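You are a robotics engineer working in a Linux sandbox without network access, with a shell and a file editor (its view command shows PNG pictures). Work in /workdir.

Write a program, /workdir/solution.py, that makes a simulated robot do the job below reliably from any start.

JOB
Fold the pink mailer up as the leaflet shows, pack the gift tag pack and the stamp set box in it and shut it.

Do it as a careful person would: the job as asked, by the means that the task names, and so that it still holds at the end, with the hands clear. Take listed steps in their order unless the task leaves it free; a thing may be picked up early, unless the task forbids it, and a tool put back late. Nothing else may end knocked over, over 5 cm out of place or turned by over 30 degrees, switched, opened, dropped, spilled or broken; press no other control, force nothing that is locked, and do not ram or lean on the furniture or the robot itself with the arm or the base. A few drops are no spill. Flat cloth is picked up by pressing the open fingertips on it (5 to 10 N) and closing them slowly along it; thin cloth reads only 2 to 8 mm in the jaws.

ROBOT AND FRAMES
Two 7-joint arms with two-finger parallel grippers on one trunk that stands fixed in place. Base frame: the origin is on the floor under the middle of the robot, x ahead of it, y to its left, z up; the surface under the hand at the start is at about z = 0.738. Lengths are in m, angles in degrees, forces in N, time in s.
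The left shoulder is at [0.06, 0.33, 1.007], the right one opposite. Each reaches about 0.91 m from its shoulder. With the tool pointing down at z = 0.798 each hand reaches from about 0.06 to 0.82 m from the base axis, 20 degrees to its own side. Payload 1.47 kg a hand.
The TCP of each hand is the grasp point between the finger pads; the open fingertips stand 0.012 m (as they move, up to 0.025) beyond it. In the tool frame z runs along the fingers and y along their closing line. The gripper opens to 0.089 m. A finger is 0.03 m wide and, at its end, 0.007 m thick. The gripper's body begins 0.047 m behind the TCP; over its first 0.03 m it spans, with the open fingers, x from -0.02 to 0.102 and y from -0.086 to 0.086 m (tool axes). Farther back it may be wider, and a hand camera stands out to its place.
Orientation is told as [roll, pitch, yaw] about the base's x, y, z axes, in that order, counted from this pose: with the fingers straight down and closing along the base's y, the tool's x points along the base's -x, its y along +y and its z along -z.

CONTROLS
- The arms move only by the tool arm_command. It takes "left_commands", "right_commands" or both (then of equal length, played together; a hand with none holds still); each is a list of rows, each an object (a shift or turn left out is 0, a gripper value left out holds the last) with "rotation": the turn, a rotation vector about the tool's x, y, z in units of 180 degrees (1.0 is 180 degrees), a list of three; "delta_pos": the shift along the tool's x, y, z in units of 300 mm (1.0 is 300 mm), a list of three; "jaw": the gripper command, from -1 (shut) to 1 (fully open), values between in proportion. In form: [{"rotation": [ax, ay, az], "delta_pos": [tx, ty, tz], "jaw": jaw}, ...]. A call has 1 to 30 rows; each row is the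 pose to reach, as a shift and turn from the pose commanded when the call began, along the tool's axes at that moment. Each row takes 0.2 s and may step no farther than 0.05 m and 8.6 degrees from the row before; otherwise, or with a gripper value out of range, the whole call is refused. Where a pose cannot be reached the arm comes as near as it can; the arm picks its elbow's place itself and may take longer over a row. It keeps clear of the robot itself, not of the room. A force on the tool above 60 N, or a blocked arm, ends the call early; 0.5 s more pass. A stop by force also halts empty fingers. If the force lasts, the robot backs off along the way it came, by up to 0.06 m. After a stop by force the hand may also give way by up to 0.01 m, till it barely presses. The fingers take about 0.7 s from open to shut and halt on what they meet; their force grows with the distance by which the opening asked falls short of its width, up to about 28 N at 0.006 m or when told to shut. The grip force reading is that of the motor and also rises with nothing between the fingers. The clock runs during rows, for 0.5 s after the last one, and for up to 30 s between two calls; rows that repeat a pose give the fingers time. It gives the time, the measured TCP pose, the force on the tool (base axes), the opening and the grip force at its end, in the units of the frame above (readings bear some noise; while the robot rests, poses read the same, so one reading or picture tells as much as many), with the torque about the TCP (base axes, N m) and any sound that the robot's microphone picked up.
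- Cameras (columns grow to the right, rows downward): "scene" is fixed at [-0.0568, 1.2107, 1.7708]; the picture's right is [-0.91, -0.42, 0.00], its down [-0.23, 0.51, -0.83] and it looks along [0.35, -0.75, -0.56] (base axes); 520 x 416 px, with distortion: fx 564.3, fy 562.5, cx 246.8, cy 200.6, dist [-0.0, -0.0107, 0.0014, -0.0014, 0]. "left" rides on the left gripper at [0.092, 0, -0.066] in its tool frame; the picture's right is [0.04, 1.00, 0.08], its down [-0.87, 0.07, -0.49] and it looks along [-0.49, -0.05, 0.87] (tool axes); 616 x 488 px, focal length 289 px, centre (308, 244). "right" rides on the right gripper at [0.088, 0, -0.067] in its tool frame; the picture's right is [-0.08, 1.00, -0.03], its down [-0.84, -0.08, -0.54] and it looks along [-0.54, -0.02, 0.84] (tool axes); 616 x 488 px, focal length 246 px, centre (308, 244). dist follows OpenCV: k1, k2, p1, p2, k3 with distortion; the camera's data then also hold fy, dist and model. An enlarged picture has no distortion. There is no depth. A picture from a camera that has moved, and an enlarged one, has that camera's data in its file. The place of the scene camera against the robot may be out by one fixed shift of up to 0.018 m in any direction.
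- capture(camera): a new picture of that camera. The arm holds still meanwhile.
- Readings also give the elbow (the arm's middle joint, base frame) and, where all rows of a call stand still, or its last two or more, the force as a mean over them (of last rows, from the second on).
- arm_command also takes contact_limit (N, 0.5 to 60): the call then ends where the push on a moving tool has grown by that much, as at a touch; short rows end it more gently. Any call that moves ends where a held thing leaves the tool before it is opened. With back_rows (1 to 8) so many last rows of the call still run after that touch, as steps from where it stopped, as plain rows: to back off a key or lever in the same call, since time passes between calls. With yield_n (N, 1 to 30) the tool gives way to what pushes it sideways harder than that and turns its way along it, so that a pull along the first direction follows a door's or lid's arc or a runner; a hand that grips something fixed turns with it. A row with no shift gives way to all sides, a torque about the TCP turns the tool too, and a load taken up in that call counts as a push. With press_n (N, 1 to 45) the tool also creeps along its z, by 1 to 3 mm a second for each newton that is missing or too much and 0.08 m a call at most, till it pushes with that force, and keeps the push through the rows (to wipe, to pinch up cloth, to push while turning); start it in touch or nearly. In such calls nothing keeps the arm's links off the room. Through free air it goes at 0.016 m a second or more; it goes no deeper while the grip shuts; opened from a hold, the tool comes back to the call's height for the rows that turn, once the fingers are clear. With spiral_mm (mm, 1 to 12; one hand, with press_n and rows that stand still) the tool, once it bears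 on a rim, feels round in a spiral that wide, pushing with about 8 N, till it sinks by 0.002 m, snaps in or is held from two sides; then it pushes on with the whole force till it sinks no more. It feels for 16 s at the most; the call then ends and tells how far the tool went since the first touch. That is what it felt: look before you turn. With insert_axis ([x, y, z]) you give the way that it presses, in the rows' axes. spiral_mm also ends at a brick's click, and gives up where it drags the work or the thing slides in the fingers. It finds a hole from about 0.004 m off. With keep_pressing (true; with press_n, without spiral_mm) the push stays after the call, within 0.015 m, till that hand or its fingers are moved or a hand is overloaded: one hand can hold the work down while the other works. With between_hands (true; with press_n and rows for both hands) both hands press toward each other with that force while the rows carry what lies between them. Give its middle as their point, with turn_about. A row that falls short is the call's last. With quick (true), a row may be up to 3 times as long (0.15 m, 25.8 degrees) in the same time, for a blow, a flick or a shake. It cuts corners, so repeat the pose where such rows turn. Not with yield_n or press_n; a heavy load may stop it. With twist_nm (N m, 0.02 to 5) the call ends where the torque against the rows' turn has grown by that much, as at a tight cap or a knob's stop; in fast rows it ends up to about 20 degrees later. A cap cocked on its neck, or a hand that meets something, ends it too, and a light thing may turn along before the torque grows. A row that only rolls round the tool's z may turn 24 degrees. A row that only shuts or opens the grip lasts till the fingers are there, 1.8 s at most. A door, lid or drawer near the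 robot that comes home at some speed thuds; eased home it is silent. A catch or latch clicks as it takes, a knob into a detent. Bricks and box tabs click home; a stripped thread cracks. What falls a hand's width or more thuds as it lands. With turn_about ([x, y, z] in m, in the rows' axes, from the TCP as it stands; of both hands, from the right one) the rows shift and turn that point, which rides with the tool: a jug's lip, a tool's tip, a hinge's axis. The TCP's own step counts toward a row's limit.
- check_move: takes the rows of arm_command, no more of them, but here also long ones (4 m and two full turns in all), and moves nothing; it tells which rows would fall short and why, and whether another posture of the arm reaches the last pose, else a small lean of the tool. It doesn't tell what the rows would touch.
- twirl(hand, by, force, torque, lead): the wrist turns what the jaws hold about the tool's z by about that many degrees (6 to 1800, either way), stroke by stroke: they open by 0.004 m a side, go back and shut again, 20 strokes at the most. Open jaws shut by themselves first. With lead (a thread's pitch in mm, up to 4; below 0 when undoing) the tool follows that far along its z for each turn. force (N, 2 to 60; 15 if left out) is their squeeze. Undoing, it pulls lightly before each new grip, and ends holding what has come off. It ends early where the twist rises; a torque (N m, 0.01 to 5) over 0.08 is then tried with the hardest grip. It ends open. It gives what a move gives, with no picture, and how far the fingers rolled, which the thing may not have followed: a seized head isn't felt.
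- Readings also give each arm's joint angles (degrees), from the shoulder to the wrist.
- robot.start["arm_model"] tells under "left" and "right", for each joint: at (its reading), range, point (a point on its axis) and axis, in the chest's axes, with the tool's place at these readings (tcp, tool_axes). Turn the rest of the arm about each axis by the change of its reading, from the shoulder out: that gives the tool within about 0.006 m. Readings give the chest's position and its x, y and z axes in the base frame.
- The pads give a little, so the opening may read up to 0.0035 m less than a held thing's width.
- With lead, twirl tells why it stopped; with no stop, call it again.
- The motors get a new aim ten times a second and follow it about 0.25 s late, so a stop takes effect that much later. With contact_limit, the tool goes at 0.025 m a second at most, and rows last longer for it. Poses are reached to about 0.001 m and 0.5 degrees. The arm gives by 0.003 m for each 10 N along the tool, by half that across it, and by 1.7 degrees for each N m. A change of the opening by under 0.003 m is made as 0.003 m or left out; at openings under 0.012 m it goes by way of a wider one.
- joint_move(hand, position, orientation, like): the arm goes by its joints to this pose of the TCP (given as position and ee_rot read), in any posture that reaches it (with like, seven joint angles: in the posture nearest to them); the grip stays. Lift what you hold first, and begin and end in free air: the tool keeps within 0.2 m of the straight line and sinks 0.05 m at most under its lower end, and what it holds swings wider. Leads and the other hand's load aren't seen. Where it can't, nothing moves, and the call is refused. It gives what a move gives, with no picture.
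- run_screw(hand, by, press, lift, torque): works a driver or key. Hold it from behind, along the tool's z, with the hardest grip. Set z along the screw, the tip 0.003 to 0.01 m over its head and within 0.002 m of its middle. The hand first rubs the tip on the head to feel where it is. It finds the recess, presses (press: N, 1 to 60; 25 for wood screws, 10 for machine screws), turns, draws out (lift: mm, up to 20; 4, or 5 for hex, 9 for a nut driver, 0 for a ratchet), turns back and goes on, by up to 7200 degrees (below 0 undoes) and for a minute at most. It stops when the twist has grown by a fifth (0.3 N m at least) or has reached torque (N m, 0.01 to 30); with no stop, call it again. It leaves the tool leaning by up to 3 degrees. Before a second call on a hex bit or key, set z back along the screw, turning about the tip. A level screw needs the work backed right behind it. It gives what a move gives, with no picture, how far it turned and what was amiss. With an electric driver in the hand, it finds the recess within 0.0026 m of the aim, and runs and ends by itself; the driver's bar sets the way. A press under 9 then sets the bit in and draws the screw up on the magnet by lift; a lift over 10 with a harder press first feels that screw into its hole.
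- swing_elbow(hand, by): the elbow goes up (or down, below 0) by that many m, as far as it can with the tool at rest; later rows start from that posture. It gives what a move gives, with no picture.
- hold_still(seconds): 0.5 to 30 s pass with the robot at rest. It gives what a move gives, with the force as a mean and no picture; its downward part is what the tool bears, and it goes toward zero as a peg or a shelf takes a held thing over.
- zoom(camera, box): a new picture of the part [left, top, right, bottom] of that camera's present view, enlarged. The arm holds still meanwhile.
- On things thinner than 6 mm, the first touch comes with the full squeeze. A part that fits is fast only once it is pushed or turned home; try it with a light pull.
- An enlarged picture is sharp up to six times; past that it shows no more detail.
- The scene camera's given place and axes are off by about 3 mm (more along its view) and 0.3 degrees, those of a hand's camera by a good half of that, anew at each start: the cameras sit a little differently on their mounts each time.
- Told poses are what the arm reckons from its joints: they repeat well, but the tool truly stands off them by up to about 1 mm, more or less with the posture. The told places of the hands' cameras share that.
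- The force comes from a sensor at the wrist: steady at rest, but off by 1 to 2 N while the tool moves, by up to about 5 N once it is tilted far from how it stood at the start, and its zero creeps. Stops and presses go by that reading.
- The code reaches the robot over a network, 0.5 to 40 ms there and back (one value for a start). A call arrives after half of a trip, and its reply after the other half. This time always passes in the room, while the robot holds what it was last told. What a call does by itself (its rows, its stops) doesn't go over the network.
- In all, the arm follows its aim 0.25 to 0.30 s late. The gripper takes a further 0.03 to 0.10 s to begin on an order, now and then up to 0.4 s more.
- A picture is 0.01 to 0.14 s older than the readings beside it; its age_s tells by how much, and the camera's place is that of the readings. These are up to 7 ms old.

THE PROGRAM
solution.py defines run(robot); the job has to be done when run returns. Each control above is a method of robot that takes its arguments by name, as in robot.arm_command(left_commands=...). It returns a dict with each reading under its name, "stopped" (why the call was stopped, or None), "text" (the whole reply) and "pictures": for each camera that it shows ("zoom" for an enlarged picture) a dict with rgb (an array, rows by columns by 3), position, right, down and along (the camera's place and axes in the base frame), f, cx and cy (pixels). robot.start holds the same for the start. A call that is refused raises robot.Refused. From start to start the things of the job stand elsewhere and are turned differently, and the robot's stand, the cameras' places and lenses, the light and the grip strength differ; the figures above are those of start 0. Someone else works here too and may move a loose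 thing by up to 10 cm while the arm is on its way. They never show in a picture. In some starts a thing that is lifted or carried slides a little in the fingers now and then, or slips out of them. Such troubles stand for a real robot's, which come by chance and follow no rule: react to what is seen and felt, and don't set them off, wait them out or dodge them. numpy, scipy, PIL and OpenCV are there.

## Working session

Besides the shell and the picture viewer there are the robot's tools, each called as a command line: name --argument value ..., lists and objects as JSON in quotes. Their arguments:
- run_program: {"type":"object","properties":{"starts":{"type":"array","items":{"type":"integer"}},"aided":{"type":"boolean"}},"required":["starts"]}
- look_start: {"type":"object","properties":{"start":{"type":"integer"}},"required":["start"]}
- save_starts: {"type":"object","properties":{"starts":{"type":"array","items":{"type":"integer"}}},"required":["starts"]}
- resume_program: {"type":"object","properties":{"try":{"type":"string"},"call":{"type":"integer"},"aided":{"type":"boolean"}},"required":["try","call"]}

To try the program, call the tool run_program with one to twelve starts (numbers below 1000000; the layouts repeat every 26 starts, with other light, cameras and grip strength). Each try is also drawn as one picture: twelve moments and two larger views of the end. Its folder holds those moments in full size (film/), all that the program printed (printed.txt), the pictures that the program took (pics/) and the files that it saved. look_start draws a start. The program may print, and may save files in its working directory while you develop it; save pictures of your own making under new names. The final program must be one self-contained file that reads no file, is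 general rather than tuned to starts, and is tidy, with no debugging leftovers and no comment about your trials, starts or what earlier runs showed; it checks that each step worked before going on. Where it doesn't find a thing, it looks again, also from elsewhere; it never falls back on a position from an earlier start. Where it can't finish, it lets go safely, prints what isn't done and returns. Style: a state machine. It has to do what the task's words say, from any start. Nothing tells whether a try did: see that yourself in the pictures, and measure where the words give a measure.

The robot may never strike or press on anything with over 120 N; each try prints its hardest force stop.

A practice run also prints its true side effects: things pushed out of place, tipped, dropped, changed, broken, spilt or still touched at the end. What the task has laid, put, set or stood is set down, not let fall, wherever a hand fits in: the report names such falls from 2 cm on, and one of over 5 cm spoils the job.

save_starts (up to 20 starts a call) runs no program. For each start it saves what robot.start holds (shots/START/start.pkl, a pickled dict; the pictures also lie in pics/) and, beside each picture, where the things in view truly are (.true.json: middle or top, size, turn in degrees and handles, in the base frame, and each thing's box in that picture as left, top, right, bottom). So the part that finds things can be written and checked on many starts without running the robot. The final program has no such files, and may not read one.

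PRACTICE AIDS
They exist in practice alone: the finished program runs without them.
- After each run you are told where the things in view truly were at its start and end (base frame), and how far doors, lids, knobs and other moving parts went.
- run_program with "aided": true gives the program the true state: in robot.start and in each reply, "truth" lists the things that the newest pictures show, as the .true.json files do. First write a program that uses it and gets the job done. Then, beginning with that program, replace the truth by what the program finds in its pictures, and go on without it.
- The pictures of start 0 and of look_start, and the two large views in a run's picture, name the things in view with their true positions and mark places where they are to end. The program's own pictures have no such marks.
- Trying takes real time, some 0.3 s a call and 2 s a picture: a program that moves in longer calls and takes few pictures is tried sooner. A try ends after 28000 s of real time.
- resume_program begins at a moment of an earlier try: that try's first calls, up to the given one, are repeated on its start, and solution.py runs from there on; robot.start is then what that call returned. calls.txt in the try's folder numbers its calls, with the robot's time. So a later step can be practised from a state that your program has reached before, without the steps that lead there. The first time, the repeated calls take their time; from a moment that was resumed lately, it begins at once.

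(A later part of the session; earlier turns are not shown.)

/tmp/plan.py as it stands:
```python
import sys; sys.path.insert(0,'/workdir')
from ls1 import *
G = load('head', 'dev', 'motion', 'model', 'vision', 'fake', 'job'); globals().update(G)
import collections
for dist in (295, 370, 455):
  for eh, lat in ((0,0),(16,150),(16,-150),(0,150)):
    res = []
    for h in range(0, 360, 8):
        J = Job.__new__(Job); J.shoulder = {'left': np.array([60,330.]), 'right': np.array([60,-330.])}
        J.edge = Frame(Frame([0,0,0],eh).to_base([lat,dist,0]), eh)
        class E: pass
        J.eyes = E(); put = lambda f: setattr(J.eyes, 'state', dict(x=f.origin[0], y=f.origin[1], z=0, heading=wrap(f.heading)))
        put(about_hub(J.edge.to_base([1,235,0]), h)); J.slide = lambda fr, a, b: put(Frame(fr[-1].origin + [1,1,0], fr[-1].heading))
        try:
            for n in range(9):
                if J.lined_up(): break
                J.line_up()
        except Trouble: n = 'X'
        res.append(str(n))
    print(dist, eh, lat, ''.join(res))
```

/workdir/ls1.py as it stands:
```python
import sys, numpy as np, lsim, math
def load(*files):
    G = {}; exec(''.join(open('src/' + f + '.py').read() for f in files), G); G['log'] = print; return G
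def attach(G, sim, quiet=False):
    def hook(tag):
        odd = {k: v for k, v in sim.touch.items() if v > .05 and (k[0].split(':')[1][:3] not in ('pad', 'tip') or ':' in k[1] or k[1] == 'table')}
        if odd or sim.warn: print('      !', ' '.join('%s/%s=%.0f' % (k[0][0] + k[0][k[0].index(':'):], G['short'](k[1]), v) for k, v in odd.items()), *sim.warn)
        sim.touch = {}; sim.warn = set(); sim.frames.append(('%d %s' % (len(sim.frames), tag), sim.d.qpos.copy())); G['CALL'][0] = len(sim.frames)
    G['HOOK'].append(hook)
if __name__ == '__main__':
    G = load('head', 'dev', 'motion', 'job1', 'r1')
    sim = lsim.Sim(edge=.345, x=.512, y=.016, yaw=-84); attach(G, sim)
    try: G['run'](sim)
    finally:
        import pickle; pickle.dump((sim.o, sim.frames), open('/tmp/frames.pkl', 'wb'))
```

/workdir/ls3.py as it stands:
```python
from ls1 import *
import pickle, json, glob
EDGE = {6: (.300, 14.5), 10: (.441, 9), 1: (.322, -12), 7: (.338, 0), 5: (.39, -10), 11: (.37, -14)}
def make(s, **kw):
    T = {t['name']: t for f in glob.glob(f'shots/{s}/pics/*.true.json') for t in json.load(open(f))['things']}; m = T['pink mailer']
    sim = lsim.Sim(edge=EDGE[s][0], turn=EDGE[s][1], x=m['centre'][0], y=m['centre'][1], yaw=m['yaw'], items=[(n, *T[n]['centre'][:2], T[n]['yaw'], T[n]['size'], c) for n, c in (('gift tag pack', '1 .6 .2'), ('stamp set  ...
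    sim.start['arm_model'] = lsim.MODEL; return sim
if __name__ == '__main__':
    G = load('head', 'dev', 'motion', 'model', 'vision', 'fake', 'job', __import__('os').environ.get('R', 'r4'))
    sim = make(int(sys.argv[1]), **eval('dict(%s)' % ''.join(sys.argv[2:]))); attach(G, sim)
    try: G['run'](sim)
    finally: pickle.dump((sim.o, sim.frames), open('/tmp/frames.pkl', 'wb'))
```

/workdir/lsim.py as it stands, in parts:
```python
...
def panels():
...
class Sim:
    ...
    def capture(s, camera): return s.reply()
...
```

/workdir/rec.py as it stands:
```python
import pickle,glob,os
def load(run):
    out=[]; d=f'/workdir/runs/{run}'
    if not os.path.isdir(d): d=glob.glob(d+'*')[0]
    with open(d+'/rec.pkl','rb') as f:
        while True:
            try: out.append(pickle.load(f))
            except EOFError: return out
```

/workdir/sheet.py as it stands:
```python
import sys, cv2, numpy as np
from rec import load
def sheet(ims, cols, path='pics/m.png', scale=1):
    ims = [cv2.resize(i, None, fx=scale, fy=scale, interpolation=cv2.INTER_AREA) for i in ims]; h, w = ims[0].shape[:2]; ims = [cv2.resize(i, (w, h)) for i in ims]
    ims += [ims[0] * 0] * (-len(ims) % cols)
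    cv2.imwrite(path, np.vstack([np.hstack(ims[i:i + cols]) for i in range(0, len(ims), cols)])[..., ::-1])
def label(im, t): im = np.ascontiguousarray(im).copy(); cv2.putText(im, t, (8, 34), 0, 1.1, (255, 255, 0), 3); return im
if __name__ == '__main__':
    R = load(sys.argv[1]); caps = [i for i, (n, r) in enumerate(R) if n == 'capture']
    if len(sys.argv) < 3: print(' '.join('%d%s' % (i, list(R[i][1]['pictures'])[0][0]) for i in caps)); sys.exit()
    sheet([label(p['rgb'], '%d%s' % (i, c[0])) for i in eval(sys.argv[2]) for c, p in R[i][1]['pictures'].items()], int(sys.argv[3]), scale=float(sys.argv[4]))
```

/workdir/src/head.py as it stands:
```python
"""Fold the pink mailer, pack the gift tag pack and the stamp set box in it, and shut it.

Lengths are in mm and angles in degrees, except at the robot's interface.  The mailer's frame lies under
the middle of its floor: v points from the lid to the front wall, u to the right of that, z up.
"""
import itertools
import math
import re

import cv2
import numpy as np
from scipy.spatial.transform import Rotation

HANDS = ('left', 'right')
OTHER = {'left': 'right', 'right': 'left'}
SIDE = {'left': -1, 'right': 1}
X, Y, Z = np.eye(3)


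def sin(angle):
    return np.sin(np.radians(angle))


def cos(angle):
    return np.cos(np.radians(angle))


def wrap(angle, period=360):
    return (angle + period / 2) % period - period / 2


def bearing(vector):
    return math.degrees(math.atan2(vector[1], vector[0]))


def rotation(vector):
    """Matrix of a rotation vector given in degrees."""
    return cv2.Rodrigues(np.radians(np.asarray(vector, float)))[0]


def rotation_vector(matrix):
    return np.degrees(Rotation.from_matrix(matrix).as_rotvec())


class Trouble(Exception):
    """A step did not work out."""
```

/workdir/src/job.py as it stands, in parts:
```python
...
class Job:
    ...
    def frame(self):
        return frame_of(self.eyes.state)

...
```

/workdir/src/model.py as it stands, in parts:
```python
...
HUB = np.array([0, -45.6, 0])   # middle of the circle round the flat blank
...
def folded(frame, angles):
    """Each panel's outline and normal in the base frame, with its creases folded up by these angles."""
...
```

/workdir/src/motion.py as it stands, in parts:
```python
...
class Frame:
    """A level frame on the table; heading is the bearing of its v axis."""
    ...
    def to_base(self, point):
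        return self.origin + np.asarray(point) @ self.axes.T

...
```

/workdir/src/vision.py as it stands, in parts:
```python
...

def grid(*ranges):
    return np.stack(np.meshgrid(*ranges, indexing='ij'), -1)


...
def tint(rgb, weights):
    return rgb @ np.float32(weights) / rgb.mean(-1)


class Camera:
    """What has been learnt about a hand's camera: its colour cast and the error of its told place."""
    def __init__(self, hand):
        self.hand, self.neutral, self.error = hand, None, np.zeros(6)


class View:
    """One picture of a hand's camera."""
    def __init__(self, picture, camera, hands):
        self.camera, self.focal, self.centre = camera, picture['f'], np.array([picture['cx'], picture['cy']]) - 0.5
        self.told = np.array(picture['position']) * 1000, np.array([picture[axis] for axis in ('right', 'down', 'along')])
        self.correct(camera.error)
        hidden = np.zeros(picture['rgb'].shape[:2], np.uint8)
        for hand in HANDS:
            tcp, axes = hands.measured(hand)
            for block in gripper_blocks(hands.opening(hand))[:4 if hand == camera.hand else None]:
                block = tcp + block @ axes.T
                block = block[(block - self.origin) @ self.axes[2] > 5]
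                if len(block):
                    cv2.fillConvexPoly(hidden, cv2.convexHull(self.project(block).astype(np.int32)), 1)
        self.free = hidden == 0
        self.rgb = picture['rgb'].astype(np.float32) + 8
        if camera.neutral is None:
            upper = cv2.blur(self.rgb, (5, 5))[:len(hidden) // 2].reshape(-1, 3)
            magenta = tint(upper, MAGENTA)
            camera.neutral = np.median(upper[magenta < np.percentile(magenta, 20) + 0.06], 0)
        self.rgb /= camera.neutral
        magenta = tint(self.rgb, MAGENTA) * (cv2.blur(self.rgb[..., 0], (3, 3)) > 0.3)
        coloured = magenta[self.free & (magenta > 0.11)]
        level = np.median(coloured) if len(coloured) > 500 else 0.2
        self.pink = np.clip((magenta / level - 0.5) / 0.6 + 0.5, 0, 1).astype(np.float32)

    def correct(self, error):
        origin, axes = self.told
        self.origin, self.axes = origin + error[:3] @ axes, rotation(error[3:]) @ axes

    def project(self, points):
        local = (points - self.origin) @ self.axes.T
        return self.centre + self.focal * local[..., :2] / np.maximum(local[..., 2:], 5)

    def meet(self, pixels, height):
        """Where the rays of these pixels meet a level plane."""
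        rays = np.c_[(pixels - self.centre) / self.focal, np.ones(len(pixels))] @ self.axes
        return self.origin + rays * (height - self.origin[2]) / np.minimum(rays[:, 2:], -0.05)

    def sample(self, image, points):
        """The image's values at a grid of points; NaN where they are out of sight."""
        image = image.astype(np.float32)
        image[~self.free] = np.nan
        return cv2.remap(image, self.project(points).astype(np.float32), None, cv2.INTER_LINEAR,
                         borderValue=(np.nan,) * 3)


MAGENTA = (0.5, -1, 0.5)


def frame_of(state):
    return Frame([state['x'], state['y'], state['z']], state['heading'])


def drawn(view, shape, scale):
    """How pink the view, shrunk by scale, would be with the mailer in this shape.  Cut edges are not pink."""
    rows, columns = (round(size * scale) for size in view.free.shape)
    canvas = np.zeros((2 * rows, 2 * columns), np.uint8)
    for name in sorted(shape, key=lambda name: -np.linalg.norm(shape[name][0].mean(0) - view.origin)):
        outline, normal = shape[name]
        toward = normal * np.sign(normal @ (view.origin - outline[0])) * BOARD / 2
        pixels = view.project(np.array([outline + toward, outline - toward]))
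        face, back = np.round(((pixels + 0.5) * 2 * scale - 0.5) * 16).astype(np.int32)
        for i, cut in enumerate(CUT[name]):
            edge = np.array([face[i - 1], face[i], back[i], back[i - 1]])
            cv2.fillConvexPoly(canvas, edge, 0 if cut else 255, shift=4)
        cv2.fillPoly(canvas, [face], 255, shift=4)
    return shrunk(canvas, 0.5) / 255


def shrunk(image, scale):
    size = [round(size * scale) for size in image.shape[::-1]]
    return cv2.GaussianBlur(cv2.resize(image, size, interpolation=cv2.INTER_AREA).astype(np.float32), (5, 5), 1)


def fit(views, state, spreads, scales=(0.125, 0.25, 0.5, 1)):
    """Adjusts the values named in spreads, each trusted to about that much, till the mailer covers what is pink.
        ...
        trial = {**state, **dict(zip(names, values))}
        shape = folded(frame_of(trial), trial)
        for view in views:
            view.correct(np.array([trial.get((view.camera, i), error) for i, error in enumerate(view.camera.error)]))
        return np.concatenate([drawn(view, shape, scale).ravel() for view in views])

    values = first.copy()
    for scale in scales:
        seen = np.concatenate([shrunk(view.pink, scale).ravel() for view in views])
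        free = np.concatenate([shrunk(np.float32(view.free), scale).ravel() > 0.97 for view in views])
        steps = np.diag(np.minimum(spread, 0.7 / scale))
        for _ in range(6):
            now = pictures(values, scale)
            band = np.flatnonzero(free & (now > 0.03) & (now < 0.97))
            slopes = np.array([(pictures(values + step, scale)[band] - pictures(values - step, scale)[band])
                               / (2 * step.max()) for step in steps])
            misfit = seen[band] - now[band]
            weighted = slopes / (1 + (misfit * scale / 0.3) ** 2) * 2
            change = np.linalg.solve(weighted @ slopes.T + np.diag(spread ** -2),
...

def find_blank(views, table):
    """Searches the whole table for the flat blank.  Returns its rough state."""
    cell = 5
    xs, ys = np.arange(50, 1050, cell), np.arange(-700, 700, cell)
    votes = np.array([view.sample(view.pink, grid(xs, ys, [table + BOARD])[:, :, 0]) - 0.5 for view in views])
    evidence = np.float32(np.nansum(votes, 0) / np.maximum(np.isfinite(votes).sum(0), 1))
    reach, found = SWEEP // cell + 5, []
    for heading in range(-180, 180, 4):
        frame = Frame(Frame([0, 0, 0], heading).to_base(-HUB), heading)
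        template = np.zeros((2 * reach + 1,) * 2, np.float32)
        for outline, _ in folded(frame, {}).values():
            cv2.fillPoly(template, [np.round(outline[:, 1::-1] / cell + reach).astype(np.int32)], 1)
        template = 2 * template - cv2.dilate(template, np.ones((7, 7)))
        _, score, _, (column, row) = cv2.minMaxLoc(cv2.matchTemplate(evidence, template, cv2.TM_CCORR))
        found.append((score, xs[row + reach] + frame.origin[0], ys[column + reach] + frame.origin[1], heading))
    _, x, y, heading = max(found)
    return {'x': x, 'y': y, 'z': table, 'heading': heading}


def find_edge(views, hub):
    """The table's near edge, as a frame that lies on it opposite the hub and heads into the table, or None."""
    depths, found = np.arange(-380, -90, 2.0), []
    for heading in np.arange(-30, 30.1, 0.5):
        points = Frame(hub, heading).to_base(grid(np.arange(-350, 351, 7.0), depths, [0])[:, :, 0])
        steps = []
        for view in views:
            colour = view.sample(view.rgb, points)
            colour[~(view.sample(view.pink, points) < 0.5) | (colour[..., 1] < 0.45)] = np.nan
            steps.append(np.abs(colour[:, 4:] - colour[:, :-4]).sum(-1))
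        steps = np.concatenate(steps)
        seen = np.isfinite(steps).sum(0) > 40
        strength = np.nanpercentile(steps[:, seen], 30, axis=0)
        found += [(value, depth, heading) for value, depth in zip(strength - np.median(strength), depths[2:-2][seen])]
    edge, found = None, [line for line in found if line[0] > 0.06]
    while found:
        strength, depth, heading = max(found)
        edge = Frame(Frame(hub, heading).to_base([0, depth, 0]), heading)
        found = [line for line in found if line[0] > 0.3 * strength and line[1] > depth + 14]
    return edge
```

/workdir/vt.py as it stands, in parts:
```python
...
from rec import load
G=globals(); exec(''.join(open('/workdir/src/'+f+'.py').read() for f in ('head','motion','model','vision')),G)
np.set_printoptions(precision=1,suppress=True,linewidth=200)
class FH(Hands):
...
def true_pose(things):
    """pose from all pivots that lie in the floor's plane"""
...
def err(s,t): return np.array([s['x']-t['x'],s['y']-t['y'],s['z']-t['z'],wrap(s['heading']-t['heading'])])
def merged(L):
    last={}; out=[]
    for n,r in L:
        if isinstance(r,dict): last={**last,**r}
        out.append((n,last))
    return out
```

View /workdir/pics/m.png

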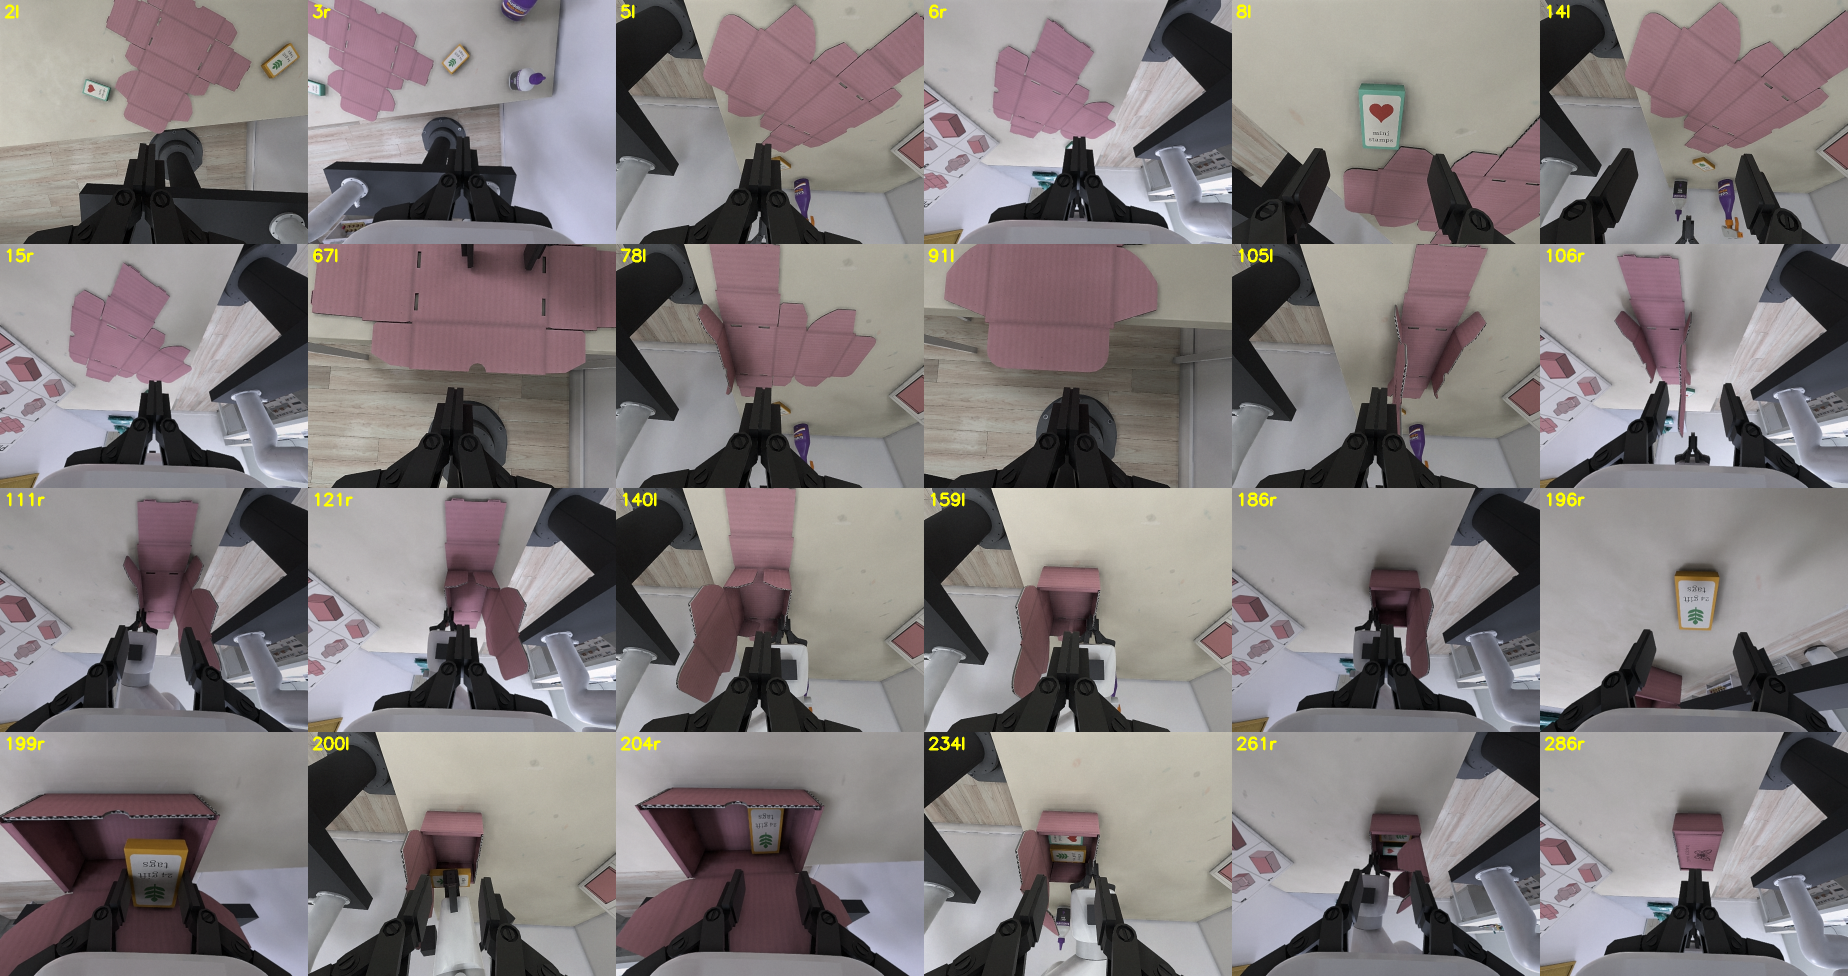

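save_starts --starts '[26,27,28,29,30,31,32,33,34,35,36,37,38,52,53,54,55,56,57,58]'

```text
shots/26: start.pkl, pics/000_scene.true.json, pics/000_right.true.json, pics/000_left.true.json
shots/27: start.pkl, pics/000_scene.true.json, pics/000_right.true.json, pics/000_left.true.json
shots/28: start.pkl, pics/000_scene.true.json, pics/000_right.true.json, pics/000_left.true.json
shots/29: start.pkl, pics/000_scene.true.json, pics/000_right.true.json, pics/000_left.true.json
shots/30: start.pkl, pics/000_scene.true.json, pics/000_right.true.json, pics/000_left.true.json
shots/31: start.pkl, pics/000_scene.true.json, pics/000_right.true.json, pics/000_left.true.json
shots/32: start.pkl, pics/000_scene.true.json, pics/000_right.true.json, pics/000_left.true.json
shots/33: start.pkl, pics/000_scene.true.json, pics/000_right.true.json, pics/000_left.true.json
shots/34: start.pkl, pics/000_scene.true.json, pics/000_right.true.json, pics/000_left.true.json
shots/35: start.pkl, pics/000_scene.true.json, pics/000_right.true.json, pics/000_left.true.json
shots/36: start.pkl, pics/000_scene.true.json, pics/000_right.true.json, pics/000_left.true.json
shots/37: start.pkl, pics/000_scene.true.json, pics/000_right.true.json, pics/000_left.true.json
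shots/38: start.pkl, pics/000_scene.true.json, pics/000_right.true.json, pics/000_left.true.json
shots/52: start.pkl, pics/000_scene.true.json, pics/000_right.true.json, pics/000_left.true.json
shots/53: start.pkl, pics/000_scene.true.json, pics/000_right.true.json, pics/000_left.true.json
shots/54: start.pkl, pics/000_scene.true.json, pics/000_right.true.json, pics/000_left.true.json
shots/55: start.pkl, pics/000_scene.true.json, pics/000_right.true.json, pics/000_left.true.json
shots/56: start.pkl, pics/000_scene.true.json, pics/000_right.true.json, pics/000_left.true.json
shots/57: start.pkl, pics/000_scene.true.json, pics/000_right.true.json, pics/000_left.true.json
shots/58: start.pkl, pics/000_scene.true.json, pics/000_right.true.json, pics/000_left.true.json
```

```bash
cd /workdir && grep -h touched runs/037*/log.txt | tr '\n' ';'; echo; python3 - <<'E'
from vt import *
for i in [*range(13), *range(26,39), *range(52,59)]:
    T = {t['name']: t for f in glob.glob(f'shots/{i}/pics/*.true.json') for t in json.load(open(f))['things']}
    m = T['pink mailer']; hub = Frame(np.array(m['centre'])*1000, m['yaw']-90).to_base(HUB)
    print(i, hub.round().astype(int), int(m['yaw']), *[f"{(np.array(T[n]['centre'][:2])*1000-hub[:2]).round().astype(int)} {(np.array(T[n]['size'])*1000).round().astype(int)} t{T[n].get('tilt')}" if n in T else '-' for n in ('gift tag pack','stamp set box')], min([(int(np.linalg.norm(np.array(t['centre'][:2])*1000-hub[:2])), n[:12]) for n,t in T.items() if 'centre' in t and 'mailer' not in n and n not in ('gift tag pack','stamp set box')], default=''))
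E
```

```text
touched 740.0 vs 738.3;touched 739.2 vs 738.3;touched 739.3 vs 738.3;touched 741.0 vs 740.3;touched 739.8 vs 740.3;touched 739.6 vs 740.3;touched 739.6 vs 740.3;touched 741.8 vs 737.3;touched 737.9 vs 737.3;
0 [565 -97 740] 74 [-135 -253] [53 94 17] t0 [ -9 361] [45 77 16] t0 
1 [ 564 -104  740] -10 [-50 262] [49 87 18] t0 [-165 -294] [43 74 18] t0 (448, 'glue bottle')
2 [ 577 -147  746] 112 [-32 356] [50 88 16] t0 [-101 -249] [49 86 17] t0 
3 [564 102 746] -121 [-117  296] [53 93 17] t0 [  33 -314] [50 86 17] t0 (476, 'glue bottle')
4 [ 560 -163  746] -134 [ 47 299] [54 95 17] t0 [ -88 -328] [47 82 18] t0 (520, 'water mister')
5 [ 604 -183  740] -34 [-137  336] [53 94 16] t0 [-177 -243] [47 82 16] t0 (466, 'plastic cup')
6 [501 225 739] -28 [-121  281] [49 85 16] t0 [  27 -298] [48 84 18] t0 
7 [557  21 751] -84 [ 33 304] [50 88 17] t0 [ -41 -291] [44 76 16] t0 
8 [591 150 736] 168 [-75 286] [47 83 18] t0 [  93 -310] [48 83 17] t0 
9 [531  20 749] -118 [-12 298] [48 85 17] t0 [  75 -296] [46 79 16] t0 
10 [642 147 742] 67 [   7 -314] [50 89 16] t0 [-99 229] [44 77 17] t0 (536, 'glue bottle')
11 [ 578 -165  738] -44 [ -84 -334] [47 82 17] t0 [ 32 328] [46 79 16] t0 (485, 'plastic cup')
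12 [585 -35 743] -100 [ 70 343] [47 83 18] t0 [ -69 -305] [44 76 18] t0 
26 [565 -97 740] 74 [-135 -253] [53 94 17] t0 [ -9 361] [45 77 16] t0 
27 [ 564 -104  740] -10 [-50 262] [49 87 18] t0 [-165 -294] [43 74 18] t0 (448, 'glue bottle')
28 [ 577 -147  746] 112 [-32 356] [50 88 16] t0 [-101 -249] [49 86 17] t0 
29 [564 102 746] -121 [-117  296] [53 93 17] t0 [  33 -314] [50 86 17] t0 (476, 'glue bottle')
30 [ 560 -163  746] -134 [ 47 299] [54 95 17] t0 [ -88 -328] [47 82 18] t0 
31 [ 604 -183  740] -34 [-137  336] [53 94 16] t0 [-177 -243] [47 82 16] t0 (466, 'plastic cup')
32 [501 225 739] -28 [-121  281] [49 85 16] t0 [  27 -299] [48 84 18] t0 
33 [557  21 751] -84 [ 33 304] [50 88 17] t0 [ -41 -291] [44 76 16] t0 
34 [590 150 736] 168 [-74 286] [47 83 18] t0 [  94 -309] [48 83 17] t0 
35 [531  20 749] -118 [-12 298] [48 85 17] t0 [  76 -296] [46 79 16] t0 
36 [642 147 742] 67 [   7 -314] [50 89 16] t0 [-99 229] [44 77 17] t0 
37 [ 578 -165  738] -44 [ -84 -334] [47 82 17] t0 [ 32 328] [46 79 16] t0 (485, 'plastic cup')
38 [585 -35 743] -100 [ 70 343] [47 83 18] t0 [ -69 -305] [44 76 18] t0 (500, 'plastic cup')
52 [565 -97 740] 74 [-135 -253] [53 94 17] t0 [ -9 361] [45 77 16] t0 
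53 [ 564 -104  740] -10 [-50 262] [49 87 18] t0 [-165 -294] [43 74 18] t0 (448, 'glue bottle')
54 [ 577 -147  746] 112 [-32 356] [50 88 16] t0 [-101 -249] [49 86 17] t0 
55 [564 102 746] -121 [-117  296] [53 93 17] t0 [  33 -314] [50 86 17] t0 
56 [ 560 -163  746] -134 [ 47 299] [54 95 17] t0 [ -88 -328] [47 82 18] t0 (520, 'water mister')
57 [ 604 -183  740] -34 [-137  336] [53 94 16] t0 [-177 -243] [47 82 16] t0 (466, 'plastic cup')
58 [501 225 739] -28 [-121  281] [49 85 16] t0 [  27 -299] [48 84 18] t0 
```

```bash
cd /workdir; python3 - <<'E'
from vt import *
from sheet import sheet, label
ims=[]; import collections
for i in [*range(13), *range(26,39), *range(52,59)]:
    s = pickle.load(open(f'shots/{i}/start.pkl','rb'))
    for h in HANDS:
        T = {t['name']: t for t in json.load(open(f'shots/{i}/pics/000_{h}.true.json'))['things']}
        V = View(s['pictures'][h], Camera(h), FH(s))
        for n in ('gift tag pack','stamp set box'):
            if n in T:
                c = V.project(np.array(T[n]['centre'])*1000).astype(int)
                if 45<c[0]<570 and 45<c[1]<440:
                    crop = V.rgb[c[1]-45:c[1]+45, c[0]-45:c[0]+45]
                    t = np.minimum(tint(crop,(1,0,-1))/2, tint(crop,(0,1,-1))) if n[0]=='g' else tint(crop,(-1,.5,.5))
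                    ims.append((n, i, np.hstack([np.clip(crop*190,0,255), np.dstack([np.clip(t*500,0,255)]*3)]).astype(np.uint8), np.percentile(t,[50,90,97])))
ims.sort(key=lambda a:a[0]); print(len(ims))
for n in 'gs':
    a=np.array([x[3] for x in ims if x[0][0]==n]); print(n, len(a), (a.min(0)*100), (a.max(0)*100))
sheet([x[2] for x in ims[::max(1,len(ims)//30)]], 7)
E
```

```text
72
g 37 [-2.6  0.2 18.2] [ 5.7 46.3 60.6]
s 35 [-1.7  2.5 15.5] [ 4.5 33.2 43.1]
```

View /workdir/pics/m.png

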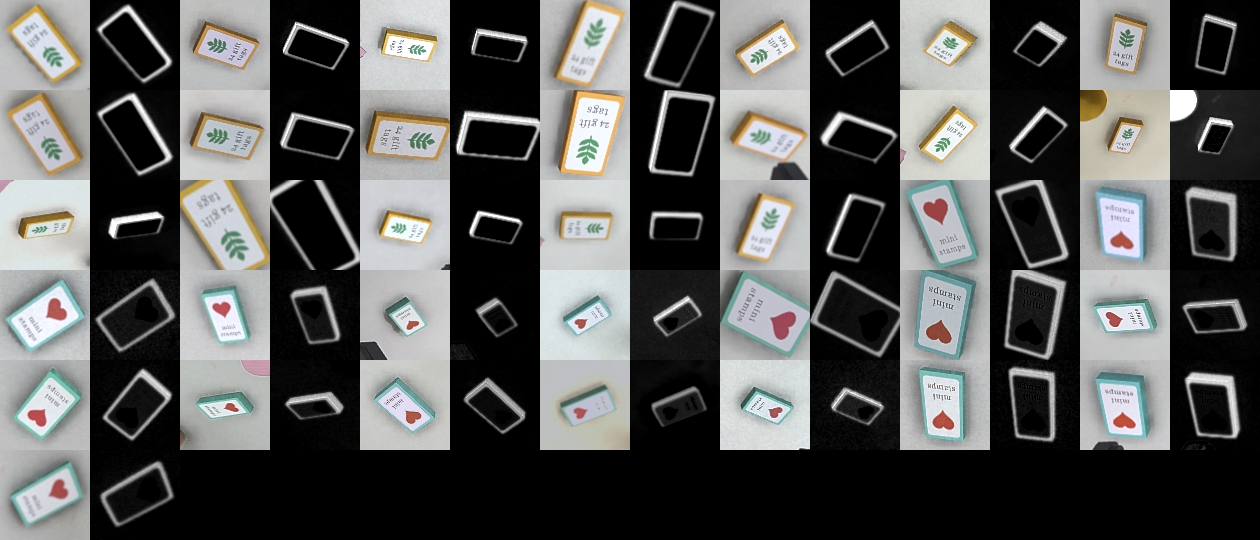

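```bash
cd /workdir && cat > src/eyes.py <<'E'
# Each item's colours, as weights of red, green and blue: its border, then the emblem on its white label.
ITEMS = {'gift tag pack': (((0.5, 0, -0.5), (0, 1, -1)), (-0.5, 1, -0.5)),
         'stamp set box': (((-1, 0.5, 0.5), (-1.2, 1.2, 0)), (1, -0.5, -0.5))}
ITEM_HEIGHT = 17


class Item:
    """A small box whose length lies along the v axis of its frame."""

    def __init__(self, x, y, z, heading, width, length):
        self.values = np.array([x, y, z, heading, width, length], float)
        self.frame, self.width, self.length = Frame([x, y, z], heading), width, length

    def corners(self):
        return self.frame.to_base(grid([-0.5, 0.5], [-0.5, 0.5], [0, 1]).reshape(-1, 3) * [self.width, self.length, ITEM_HEIGHT])


def item_outlines(view, name):
    """Outlines, in pixels, of whatever has this item's border round its emblem."""
    borders, emblem = ITEMS[name]
    rgb = cv2.GaussianBlur(view.rgb, (3, 3), 0.6)
    lit = view.free & (rgb.max(-1) > 0.22)
    border = np.min([tint(rgb, weights) for weights in borders], 0) * lit
    marked = lit & (tint(rgb, emblem) > 0.15)
    for level in (0.08, 0.16):
        blobs = cv2.dilate(np.uint8(border > level), np.ones((5, 5)))
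        for blob in cv2.findContours(blobs, cv2.RETR_EXTERNAL, cv2.CHAIN_APPROX_SIMPLE)[0]:
            blob = cv2.convexHull(blob)
            if cv2.contourArea(blob) < 250:
                continue
            inside = cv2.fillConvexPoly(np.zeros_like(blobs), blob, 1) > 0
            rim = inside & (border > max(0.07, 0.33 * np.percentile(border[inside], 95)))
            if 30 < rim.sum() < 0.6 * inside.sum() and (marked & inside & ~rim).sum() > 0.008 * inside.sum():
                yield cv2.convexHull(cv2.findNonZero(np.uint8(rim)))[:, 0].astype(float)


def fit_item(view, outline, guess, spreads):
    """The item near the guess that fills this outline best, and by how many mm it misses."""
    ways = np.array([cos(np.arange(0, 360, 7.5)), sin(np.arange(0, 360, 7.5))])
    pixel = np.linalg.norm(guess.frame.origin - view.origin) / view.focal

    def misses(values):
        return ((view.project(Item(*values).corners()) @ ways).max(0) - (outline @ ways).max(0) - 0.5) * pixel
    values = least_squares(lambda values: np.r_[misses(values) / 3, (values - guess.values) / spreads], guess.values).x
    return Item(*values), np.abs(misses(values)).mean()


def find_item(views, name, height):
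    """The item as it lies at this height, from the view that shows it best, or None."""
    found = []
    for view in views:
        for outline in item_outlines(view, name):
            low, high = (np.float32(view.meet(outline, z)[:, :2]) for z in (height, height + ITEM_HEIGHT))
            area, common = cv2.intersectConvexConvex(cv2.convexHull(low), cv2.convexHull(high))
            if not 2000 < area < 8000:
                continue
            middle, sides, angle = cv2.minAreaRect(common)
            guess = Item(*middle, height, angle + 90 * (sides[1] > sides[0]), *sorted(sides))
            item, miss = fit_item(view, outline, guess, [30, 30, 0.1, 30, 30, 30])
            cut_off = np.isnan(view.sample(view.pink, item.corners()[None])).any()
            if miss < 3 and 36 < item.width < 62 and 1.45 < item.length / item.width < 2.1:
                found.append((miss + 3 * cut_off + np.linalg.norm(item.frame.origin - view.origin) / 300, len(found), item))
    return min(found)[2] if found else None
E
sed -i 's/^from scipy.spatial.transform/from scipy.optimize import least_squares\nfrom scipy.spatial.transform/' src/head.py; sed -i "s/'model','vision')/'model','vision','eyes')/" vt.py; sed -i '/^ITEMS = /d' src/job.py; sed -i "s/'vision', 'fake'/'vision', 'eyes', 'fake'/" ls3.py /tmp/plan.py
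cat > /tmp/it.py <<'E'
import sys; sys.path.insert(0,'/workdir')
from vt import *
def ierr(it, t):
    size = np.array(t['size'])*1000
    return np.r_[it.values[:2]-np.array(t['centre'][:2])*1000, wrap(it.frame.heading - t['yaw'] - (90 if size[1]>size[0] else 0),180), it.values[4:]-sorted(size[:2])]
E=[]; t0=time.time()
for i in [*range(13), *range(26,39), *range(52,59)]:
    s = pickle.load(open(f'shots/{i}/start.pkl','rb'))
    A = {t['name']: t for f in glob.glob(f'shots/{i}/pics/*.true.json') for t in json.load(open(f))['things']}
    for h in HANDS:
        V = View(s['pictures'][h], Camera(h), FH(s)); z = A['pink mailer']['centre'][2]*1000-1.7
        for n in ITEMS:
            it = find_item([V], n, z); t=A[n]; size=np.array(t['size'])*1000
            vis = np.isfinite(V.sample(V.pink, Item(*np.array(t['centre'][:2])*1000, z, t['yaw']+90, *size[:2]).corners()[None])).sum()
            if it is None:
                if vis==8: print('missed', i, h, n, V.project(np.array(t['centre'])*1000))
            else:
                e=ierr(it,t); E.append(e)
                if np.abs(e).max()>7: print(i,h,n,vis,e)
print(len(E), np.mean(E,0), np.std(E,0), time.time()-t0)
for run in ('038_start10','037_start1','037_start6'):
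    cams={h:Camera(h) for h in HANDS}; z=None
    for k,(n,r) in enumerate(merged(load(run))):
        if n!='capture' or 'scene' in r['pictures']: continue
        h=list(r['pictures'])[0]; V=View(r['pictures'][h],cams[h],FH(r)); T={t['name']:t for t in r['truth']}
        if k<10 or k in (196,199,204,209,212,215,220):
          for nm in ITEMS:
            if nm in T:
                it=find_item([V],nm,T[nm]['centre'][2]*1000-T[nm]['size'][2]*500); print(run[4:],k,h[0],nm[0], None if it is None else ierr(it,T[nm]), end=' | ')
    print()
E
python3 /tmp/it.py
```

```text
10 left gift tag pack 8 [-4.1 10.   1.4 -0.7 -6.9]
33 right gift tag pack 8 [ -2.1  -4.9   2.2  -3.7 -12.2]
37 left stamp set box 8 [ 0.8  4.5 -1.1 -7.9 -0.7]
70 [ 0.7  0.2  0.3 -1.3 -0.9] [1.9 2.3 0.9 1.6 2. ] 6.029568910598755
start10 2 l g [ 1.5  1.4  1.1 -0.6 -2.4] | start10 2 l s [-1.2 -0.4 -0.1 -0.1 -1.4] | start10 3 r g [-4.8  1.1 -0.1  0.1 -0. ] | start10 3 r s None | start10 5 l g None | start10 5 l s None | start10 6 r g None | start10 6 r s None | start10 8 l g None | start10 8 l s [ 0.2  1.1  0.5 -0.4 -2.4] | start10 196 r g [-0.3  2.1 -0.  -0.2 -3.3] | start10 196 r s None | start10 199 r g None | start10 199 r s None | start10 204 r g [ -7.2  -0.5  -0.3   2.4 -11.4] | start10 204 r s None | start10 209 l g [ 1.   2.7  0.8 -4.1 -0.1] | start10 209 l s None | start10 212 l g None | start10 212 l s [ 0.7  1.2  0.4 -0.4 -2.3] | start10 215 l g [-0.6  1.2 -0.3 -0.1 -8.4] | start10 215 l s None | start10 220 l g [-0.4  1.2 -0.3 -0.2 -3.4] | start10 220 l s [-1.7 -0.4  1.  -0.7 -4.8] | 
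start1 2 l g [-0.6 -0.5  0.1  1.   0.6] | start1 2 l s None | start1 3 r g [ 2.6 -0.1 -0.8 -2.5 -1.8] | start1 3 r s [-0.5  0.7 -1.6 -0.4 -1.1] | start1 5 l g None | start1 5 l s None | start1 6 r g None | start1 6 r s None | start1 8 l g [-0.5 -1.  -0.3 -0.  -1.7] | start1 8 l s None | 
start6 2 l g [ 3.  -4.7  0.9 -2.9 -4. ] | start6 2 l s [-0.7 -3.   0.1 -1.4  0.1] | start6 3 r g None | start6 3 r s [0.3 0.4 0.4 0.6 0.5] | start6 5 l g None | start6 5 l s None | start6 6 r g None | start6 6 r s None | start6 8 l g None | start6 8 l s None | start6 9 r g None | start6 9 r s None | 
```

```bash
cd /workdir; grep -c "class Eyes" src/eyes.py; cat >> src/eyes.py <<'E'


class Eyes:
    """Keeps track of where the mailer and the items are and how far each crease is folded."""

    def __init__(self, robot, hands):
        self.robot, self.hands = robot, hands
        self.cameras = {hand: Camera(hand) for hand in HANDS}
        self.state, self.items = {'z': NOMINAL_TABLE}, {}
        self.flat_views, self.flat_state, self.touches = [], None, []

    def views(self, hands):
        return [View(self.robot.capture(camera=hand)['pictures'][hand], self.cameras[hand], self.hands) for hand in hands]

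    def expect(self, frame=None, angles=()):
        if frame:
            self.state.update(x=frame.origin[0], y=frame.origin[1], heading=wrap(frame.heading))
        self.state.update(angles)

    def find_flat(self, views):
        """Finds the flat blank, and from its several views the errors of the cameras."""
        state = fit(views, find_blank(views, self.state['z']), {'x': 30, 'y': 30, 'z': 15, 'heading': 10}, (0.125, 0.25))
        if mismatch(views, state) > 0.12:
            raise Trouble('the flat mailer is not to be seen')
        self.flat_views, self.flat_state = views, state
        self.calibrate(10)
        self.state = dict(self.flat_state)

    def calibrate(self, height_spread):
        spreads = {(camera, i): spread for camera in self.cameras.values() for i, spread in enumerate(CAMERA_SPREAD)}
        for camera in self.cameras.values():
            camera.error = np.zeros(6)
        state = fit(self.flat_views, self.flat_state, {'x': 9, 'y': 9, 'z': height_spread, 'heading': 3, **spreads}, (0.25, 1))
        for camera in self.cameras.values():
            camera.error = np.array([state.pop((camera, i)) for i in range(6)])
        self.flat_state = state

    def touched(self, height):
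        self.touches.append(height)

    def trust_touches(self):
        """Takes the table's height from where the fingers have met it."""
        if self.touches:
            self.flat_state['z'] = np.median(self.touches)
            self.calibrate(0.7)
            self.state['z'], self.touches = self.flat_state['z'], []

    def look(self, hands, panels=()):
        """Measures where the mailer is, and the angles of these panels.  Returns how far it was from its thought place."""
        return self.measure(self.views(hands), panels)

    def measure(self, views, panels=()):
        place = {'x': 20, 'y': 20, 'heading': 8}
        state = fit(views, self.state, place, (0.125,))
        for last in (False, True):
            for panel in panels:
                state = best_of(views, [({**state, panel: state.get(panel, 0) + change}, abs(change) / 60)
                                        for change in range(-150, 61, 10) if -60 < state.get(panel, 0) + change < 125])
            loose = {panel: 5 for panel in ('front wall', 'back wall') if state.get(panel, 0) > 20}
            state = fit(views, state, {**place, **loose, **dict.fromkeys(panels, 6)}, (0.25, 0.5, 1))
            if mismatch(views, state) < 0.2:
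                break
            if last:
                raise Trouble('the mailer does not look as it should')
            state = fit(views, search_near(views, self.state), place, (0.06, 0.125))
        moved = np.linalg.norm(frame_of(state).to_base(grid([-90, 90], [-90, 90], [0]))
                               - frame_of(self.state).to_base(grid([-90, 90], [-90, 90], [0])), axis=-1).max()
        self.state = {**state, 'heading': wrap(state['heading'])}
        return moved
E
python3 - <<'E'
s = open('/workdir/src/vision.py').read()
s = s.replace('''def find_blank(views, table):''', '''def compared(views, state, scale):
    """For each view how pink it should be, how pink it is and where it is not hidden."""
    shape = folded(frame_of(state), state)
    return [(drawn(view, shape, scale), *view.shrunk(scale)) for view in views]


def mismatch(views, state):
    """The share of the mailer in this state that is at odds with the views."""
    wrong = whole = 0
    for due, seen, free in compared(views, state, 0.25):
        near = cv2.dilate(due, np.ones((15, 15))) > 0.5
        wrong += np.sum(free & near & (np.abs(due - seen) > 0.5))
        whole += np.sum(free & (due > 0.5))
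    return (wrong + 10) / (whole + 10)


def best_of(views, choices, scale=0.5):
    """Of these (state, penalty) pairs the state that suits the views best."""
    def cost(choice):
        return choice[1] * 10 + sum(np.sum((due - seen)[free] ** 2) for due, seen, free in compared(views, choice[0], scale))
    return min(choices, key=cost)[0]


def search_near(views, state):
    """The rough state of a mailer that has been shifted."""
    for names, changes in ((('x', 'y'), range(-120, 121, 24)), (('heading',), range(-48, 49, 8))):
        trials = [{**state, **{name: state[name] + step for name, step in zip(names, steps)}}
                  for steps in itertools.product(changes, repeat=len(names))]
        state = best_of(views, [(trial, 0) for trial in trials], 0.125)
    return state


def find_blank(views, table):''')
s = s.replace('''    def sample(self, image, points):''', '''    def shrunk(self, scale):
        if scale not in self.sizes:
            self.sizes[scale] = shrunk(self.pink, scale), shrunk(np.float32(self.free), scale) > 0.97
        return self.sizes[scale]

    def sample(self, image, points):''')
s = s.replace("        self.free = hidden == 0\n", "        self.free, self.sizes = hidden == 0, {}\n")
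s = s.replace("""        seen = np.concatenate([shrunk(view.pink, scale).ravel() for view in views])
        free = np.concatenate([shrunk(np.float32(view.free), scale).ravel() > 0.97 for view in views])
""", """        seen, free = (np.concatenate([view.shrunk(scale)[i].ravel() for view in views]) for i in (0, 1))
""")
s = s.replace("\n\nMAGENTA = (0.5, -1, 0.5)\n", "").replace("def grid(", "NOMINAL_TABLE = 740.0\nMAGENTA = (0.5, -1, 0.5)\nCAMERA_SPREAD = (1.5, 1.5, 2.5, 0.17, 0.17, 0.17)\n\n\ndef grid(")
s = s.replace("| (colour[..., 1] < 0.45)]", "| (colour[..., 1] < 0.45) | (points[..., 0] < 235)]")
open('/workdir/src/vision.py','w').write(s)
E
cat > cal.py <<'E'
from vt import *
def caps(run): return [(k, list(r['pictures'])[0], r) for k,(n,r) in enumerate(merged(load(run))) if n=='capture' and 'scene' not in r['pictures']]
def mkview(E, h, r): return View(r['pictures'][h], E.cameras[h], FH(r))
def calibrated(run, use='sSL', dz=None):
    R = merged(load(run)); C = caps(run); E = Eyes(None, None); V = []
    S = [mkview(E,h,r) for k,h,r in C[:4]]
    if 's' in use: V += [mkview(E,h,R[0][1]) for h in HANDS]
    V += S[:2] + (S[2:] if 'L' in use else [])
    T = true_pose(C[0][2]['truth']) or true_pose(C[1][2]['truth']); E.find_flat(V); e = err(E.state, T)
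    if dz is not None: E.touched(T['z']+dz); E.trust_touches(); e = np.r_[e, err(E.flat_state, T)]
    return E, C, e
if __name__ == '__main__':
  for run in sys.argv[1:]:
    for use, dz in (('', 0), ('SL', 0), ('sSL', 0), ('sSL', None)):
        t0=time.time(); E, C, e = calibrated(run, use, dz); t1=time.time()-t0
        if not use:
            for c in E.cameras.values(): c.error*=0
        out = {h: [] for h in HANDS}
        for k,h,r in C[4:22]:
            T = true_pose(r['truth'])
            if not T or any(abs(t.get('now',0))>3 for t in r['truth']): continue
            out[h].append(err(fit([mkview(E,h,r)], {**T,'z':E.state['z']}, {'x':20,'y':20,'heading':8}, (.25,1)), T))
        print(run, use, dz, '%.0fs'%t1, e, *['%s %s+-%s'%(h[0], np.mean(o,0)[[0,1,3]], np.std(o,0)[[0,1]]) for h,o in out.items()])
    print([c.error for c in E.cameras.values()])
E
python3 cal.py 038_start10 & python3 cal.py 037_start1 037_start6; wait
```

```text
0
038_start10  0 2s [-2.1  1.5 -0.7  0.  -2.   1.3  0.7  0.1] l [-0.1  3.8  0.4]+-[0.7 1.9] r [ 0.2  0.9 -0. ]+-[1.2 1.2]
038_start10 SL 0 3s [-0.8  0.3 -3.7 -0.  -1.2  0.4 -2.2 -0.1] l [-1.5  1.3 -0. ]+-[1.4 1.2] r [-0.6  0.6 -0.2]+-[0.7 1.8]
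038_start10 sSL 0 4s [-1.5  0.8 -3.2 -0.  -1.8  1.  -2.  -0. ] l [-1.7  1.7  0. ]+-[0.8 1.2] r [-1.   0.9 -0. ]+-[1.1 1.6]
038_start10 sSL None 2s [-1.5  0.8 -3.2 -0. ] l [-1.4  1.4  0. ]+-[0.8 1.2] r [-0.5  0.9  0. ]+-[0.9 1.5]
[array([-1.1, -1.7,  2.3,  0.3,  0.1, -0.3]), array([ 0.7, -0.7,  0.7, -0.2, -0.1, -0.1])]
037_start1  0 2s [-1.   1.2 -1.2  0.  -1.1  1.1  0.5  0.1] l [-0.2 -0.2  0.1]+-[0.9 0.8] r [ 1.4 -1.9 -0.2]+-[1.  1.1]
037_start1 SL 0 3s [ 0.2 -0.5 -2.  -0.  -0.  -0.6 -0.9  0.1] l [ 0.2 -0.   0. ]+-[0.6 1.4] r [ 0.5 -1.4  0.1]+-[0.6 0.6]
037_start1 sSL 0 4s [-0.3 -0.2 -1.3 -0.1 -0.3 -0.1 -0.9 -0.1] l [-0.6  0.7 -0.1]+-[0.8 0.9] r [ 0.1 -1.2 -0. ]+-[0.8 1. ]
037_start1 sSL None 2s [-0.3 -0.2 -1.3 -0.1] l [-0.5  0.7 -0.1]+-[0.7 1.1] r [ 0.3 -1.2  0. ]+-[0.8 0.9]
[array([-1.4, -1.2,  0.2, -0. , -0. , -0.2]), array([ 0.6,  1.6,  0.4, -0.1, -0.1,  0.2])]
037_start6  0 2s [ 0.2 -2.3  0.3  0.1  1.3 -2.3  0.6  0.1] l [ 1.6  0.9 -0.3]+-[0.8 0.9] r [ 0.8 -2.6  0.1]+-[0.7 1.9]
037_start6 SL 0 2s [ 0.8 -0.4 -1.1 -0.2  0.6 -0.4 -0.9 -0.2] l [ 0.9  0.3 -0.2]+-[0.3 0.4] r [ 1.1 -0.8 -0.1]+-[0.2 0.3]
037_start6 sSL 0 2s [ 0.4 -0.4 -1.2 -0.1  0.2 -0.3 -0.9 -0.1] l [ 0.1  0.5 -0.2]+-[0.1 0.3] r [ 0.5 -1.1 -0.1]+-[0.6 0.4]
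037_start6 sSL None 1s [ 0.4 -0.4 -1.2 -0.1] l [ 0.2  0.2 -0.1]+-[0.2 0.4] r [ 0.4 -1.  -0.1]+-[0.5 0.5]
[array([-1.2,  0.5, -0.1, -0. ,  0. ,  0.3]), array([-0.3,  0.9,  2.9, -0.1, -0. , -0.3])]
```

```bash
cd /workdir && python3 - <<'E'
s = open('/workdir/src/vision.py').read()
s = s.replace("CAMERA_SPREAD = (1.5, 1.5, 2.5, 0.17, 0.17, 0.17)", "CAMERA_SPREAD = (1.5, 1.5, 2.5, 0.17, 0.17, 0.17, 0.5)    # its shift, its turn and the pixels by which pink bleeds")
s = s.replace("hand, None, np.zeros(6)", "hand, None, np.zeros(len(CAMERA_SPREAD))")
s = s.replace("self.origin, self.axes = origin + error[:3] @ axes, rotation(error[3:]) @ axes", "self.origin, self.axes, self.bleed = origin + error[:3] @ axes, rotation(error[3:6]) @ axes, error[6]")
s = s.replace("    return shrunk(canvas, 0.5) / 255\n", "    pink = shrunk(canvas, 0.5) / 255\n    return pink + 1.6 * (view.bleed * scale - 0.25) * pink * (1 - pink)\n")
open('/workdir/src/vision.py','w').write(s)
s = open('/workdir/src/eyes.py').read()
s = s.replace("self.calibrate(10)", "self.calibrate(z=10)").replace("self.calibrate(0.7)", "self.calibrate()").replace("def calibrate(self, height_spread):", "def calibrate(self, **unknown):").replace("'z': height_spread, 'heading': 3, **spreads}", "'heading': 3, **unknown, **spreads}")
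s = s.replace("camera.error = np.zeros(6)", "camera.error *= 0").replace("for i in range(6)])", "for i in range(len(CAMERA_SPREAD))])")
open('/workdir/src/eyes.py','w').write(s)
E
sed -i "s/(('', 0), ('SL', 0), /(('SL', 0), /" cal.py; python3 cal.py 038_start10 & python3 cal.py 037_start1 037_start6; wait
```

```text
038_start10 SL 0 6s [-0.6  0.1 -4.  -0.  -1.9  0.5  0.  -0.3] l [-2.2  1.8 -0.2]+-[1.4 1.2] r [-1.6  0.6 -0.3]+-[1.1 2. ]
038_start10 sSL 0 8s [-1.3  0.9 -3.5 -0.  -2.2  0.9  0.  -0.1] l [-2.1  1.9 -0. ]+-[0.9 1.1] r [-1.8  0.6 -0.2]+-[1.1 1.9]
038_start10 sSL None 5s [-1.3  0.9 -3.5 -0. ] l [-1.1  1.5  0.1]+-[0.6 0.9] r [-0.8  1.1 -0. ]+-[1.2 1.5]
[array([-0.9, -2.2,  1.5,  0.3,  0.1, -0.3,  0.7]), array([ 1.6, -0.1, -0. , -0.3, -0.1, -0.1,  0.7])]
037_start1 SL 0 6s [ 0.2 -0.3 -2.4 -0.1 -0.2 -0.4  0.   0.2] l [-0.3  0.4  0.1]+-[0.6 1.4] r [ 0.3 -1.7  0.2]+-[0.9 0.7]
037_start1 sSL 0 5s [-0.2 -0.2 -1.4 -0.1 -0.3 -0.1  0.  -0.1] l [-0.7  0.8 -0.1]+-[0.7 0.7] r [-0.1 -1.1 -0.1]+-[0.7 0.6]
037_start1 sSL None 2s [-0.2 -0.2 -1.4 -0.1] l [-0.4  0.6 -0.1]+-[0.6 0.9] r [ 0.3 -0.9 -0.1]+-[0.4 0.6]
[array([-1.1, -1.3, -0.4,  0. ,  0. , -0.2,  0.7]), array([ 0.8,  1.1, -0.2, -0. , -0.1,  0.2,  0.7])]
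037_start6 SL 0 4s [ 0.1 -0.7 -0.7 -0.1  0.2 -0.5  0.  -0.3] l [ 0.5  0.5 -0.2]+-[0.5 0.3] r [ 0.9 -1.3 -0.1]+-[0.4 0.3]
037_start6 sSL 0 4s [ 0.2 -0.1 -1.  -0.1  0.1 -0.2  0.  -0.2] l [-0.2  0.9 -0.3]+-[0.1 0.5] r [ 0.5 -1.1 -0.1]+-[0.5 0.2]
037_start6 sSL None 2s [ 0.2 -0.1 -1.  -0.1] l [ 0.1  0.7 -0.2]+-[0.2 0.3] r [ 0.4 -0.9 -0.1]+-[0.5 0.6]
[array([-1. , -0.4, -0.5,  0.1,  0.1,  0.3,  0.5]), array([-0.1,  0.1,  2.6,  0.1,  0. , -0.3,  0.7])]
```

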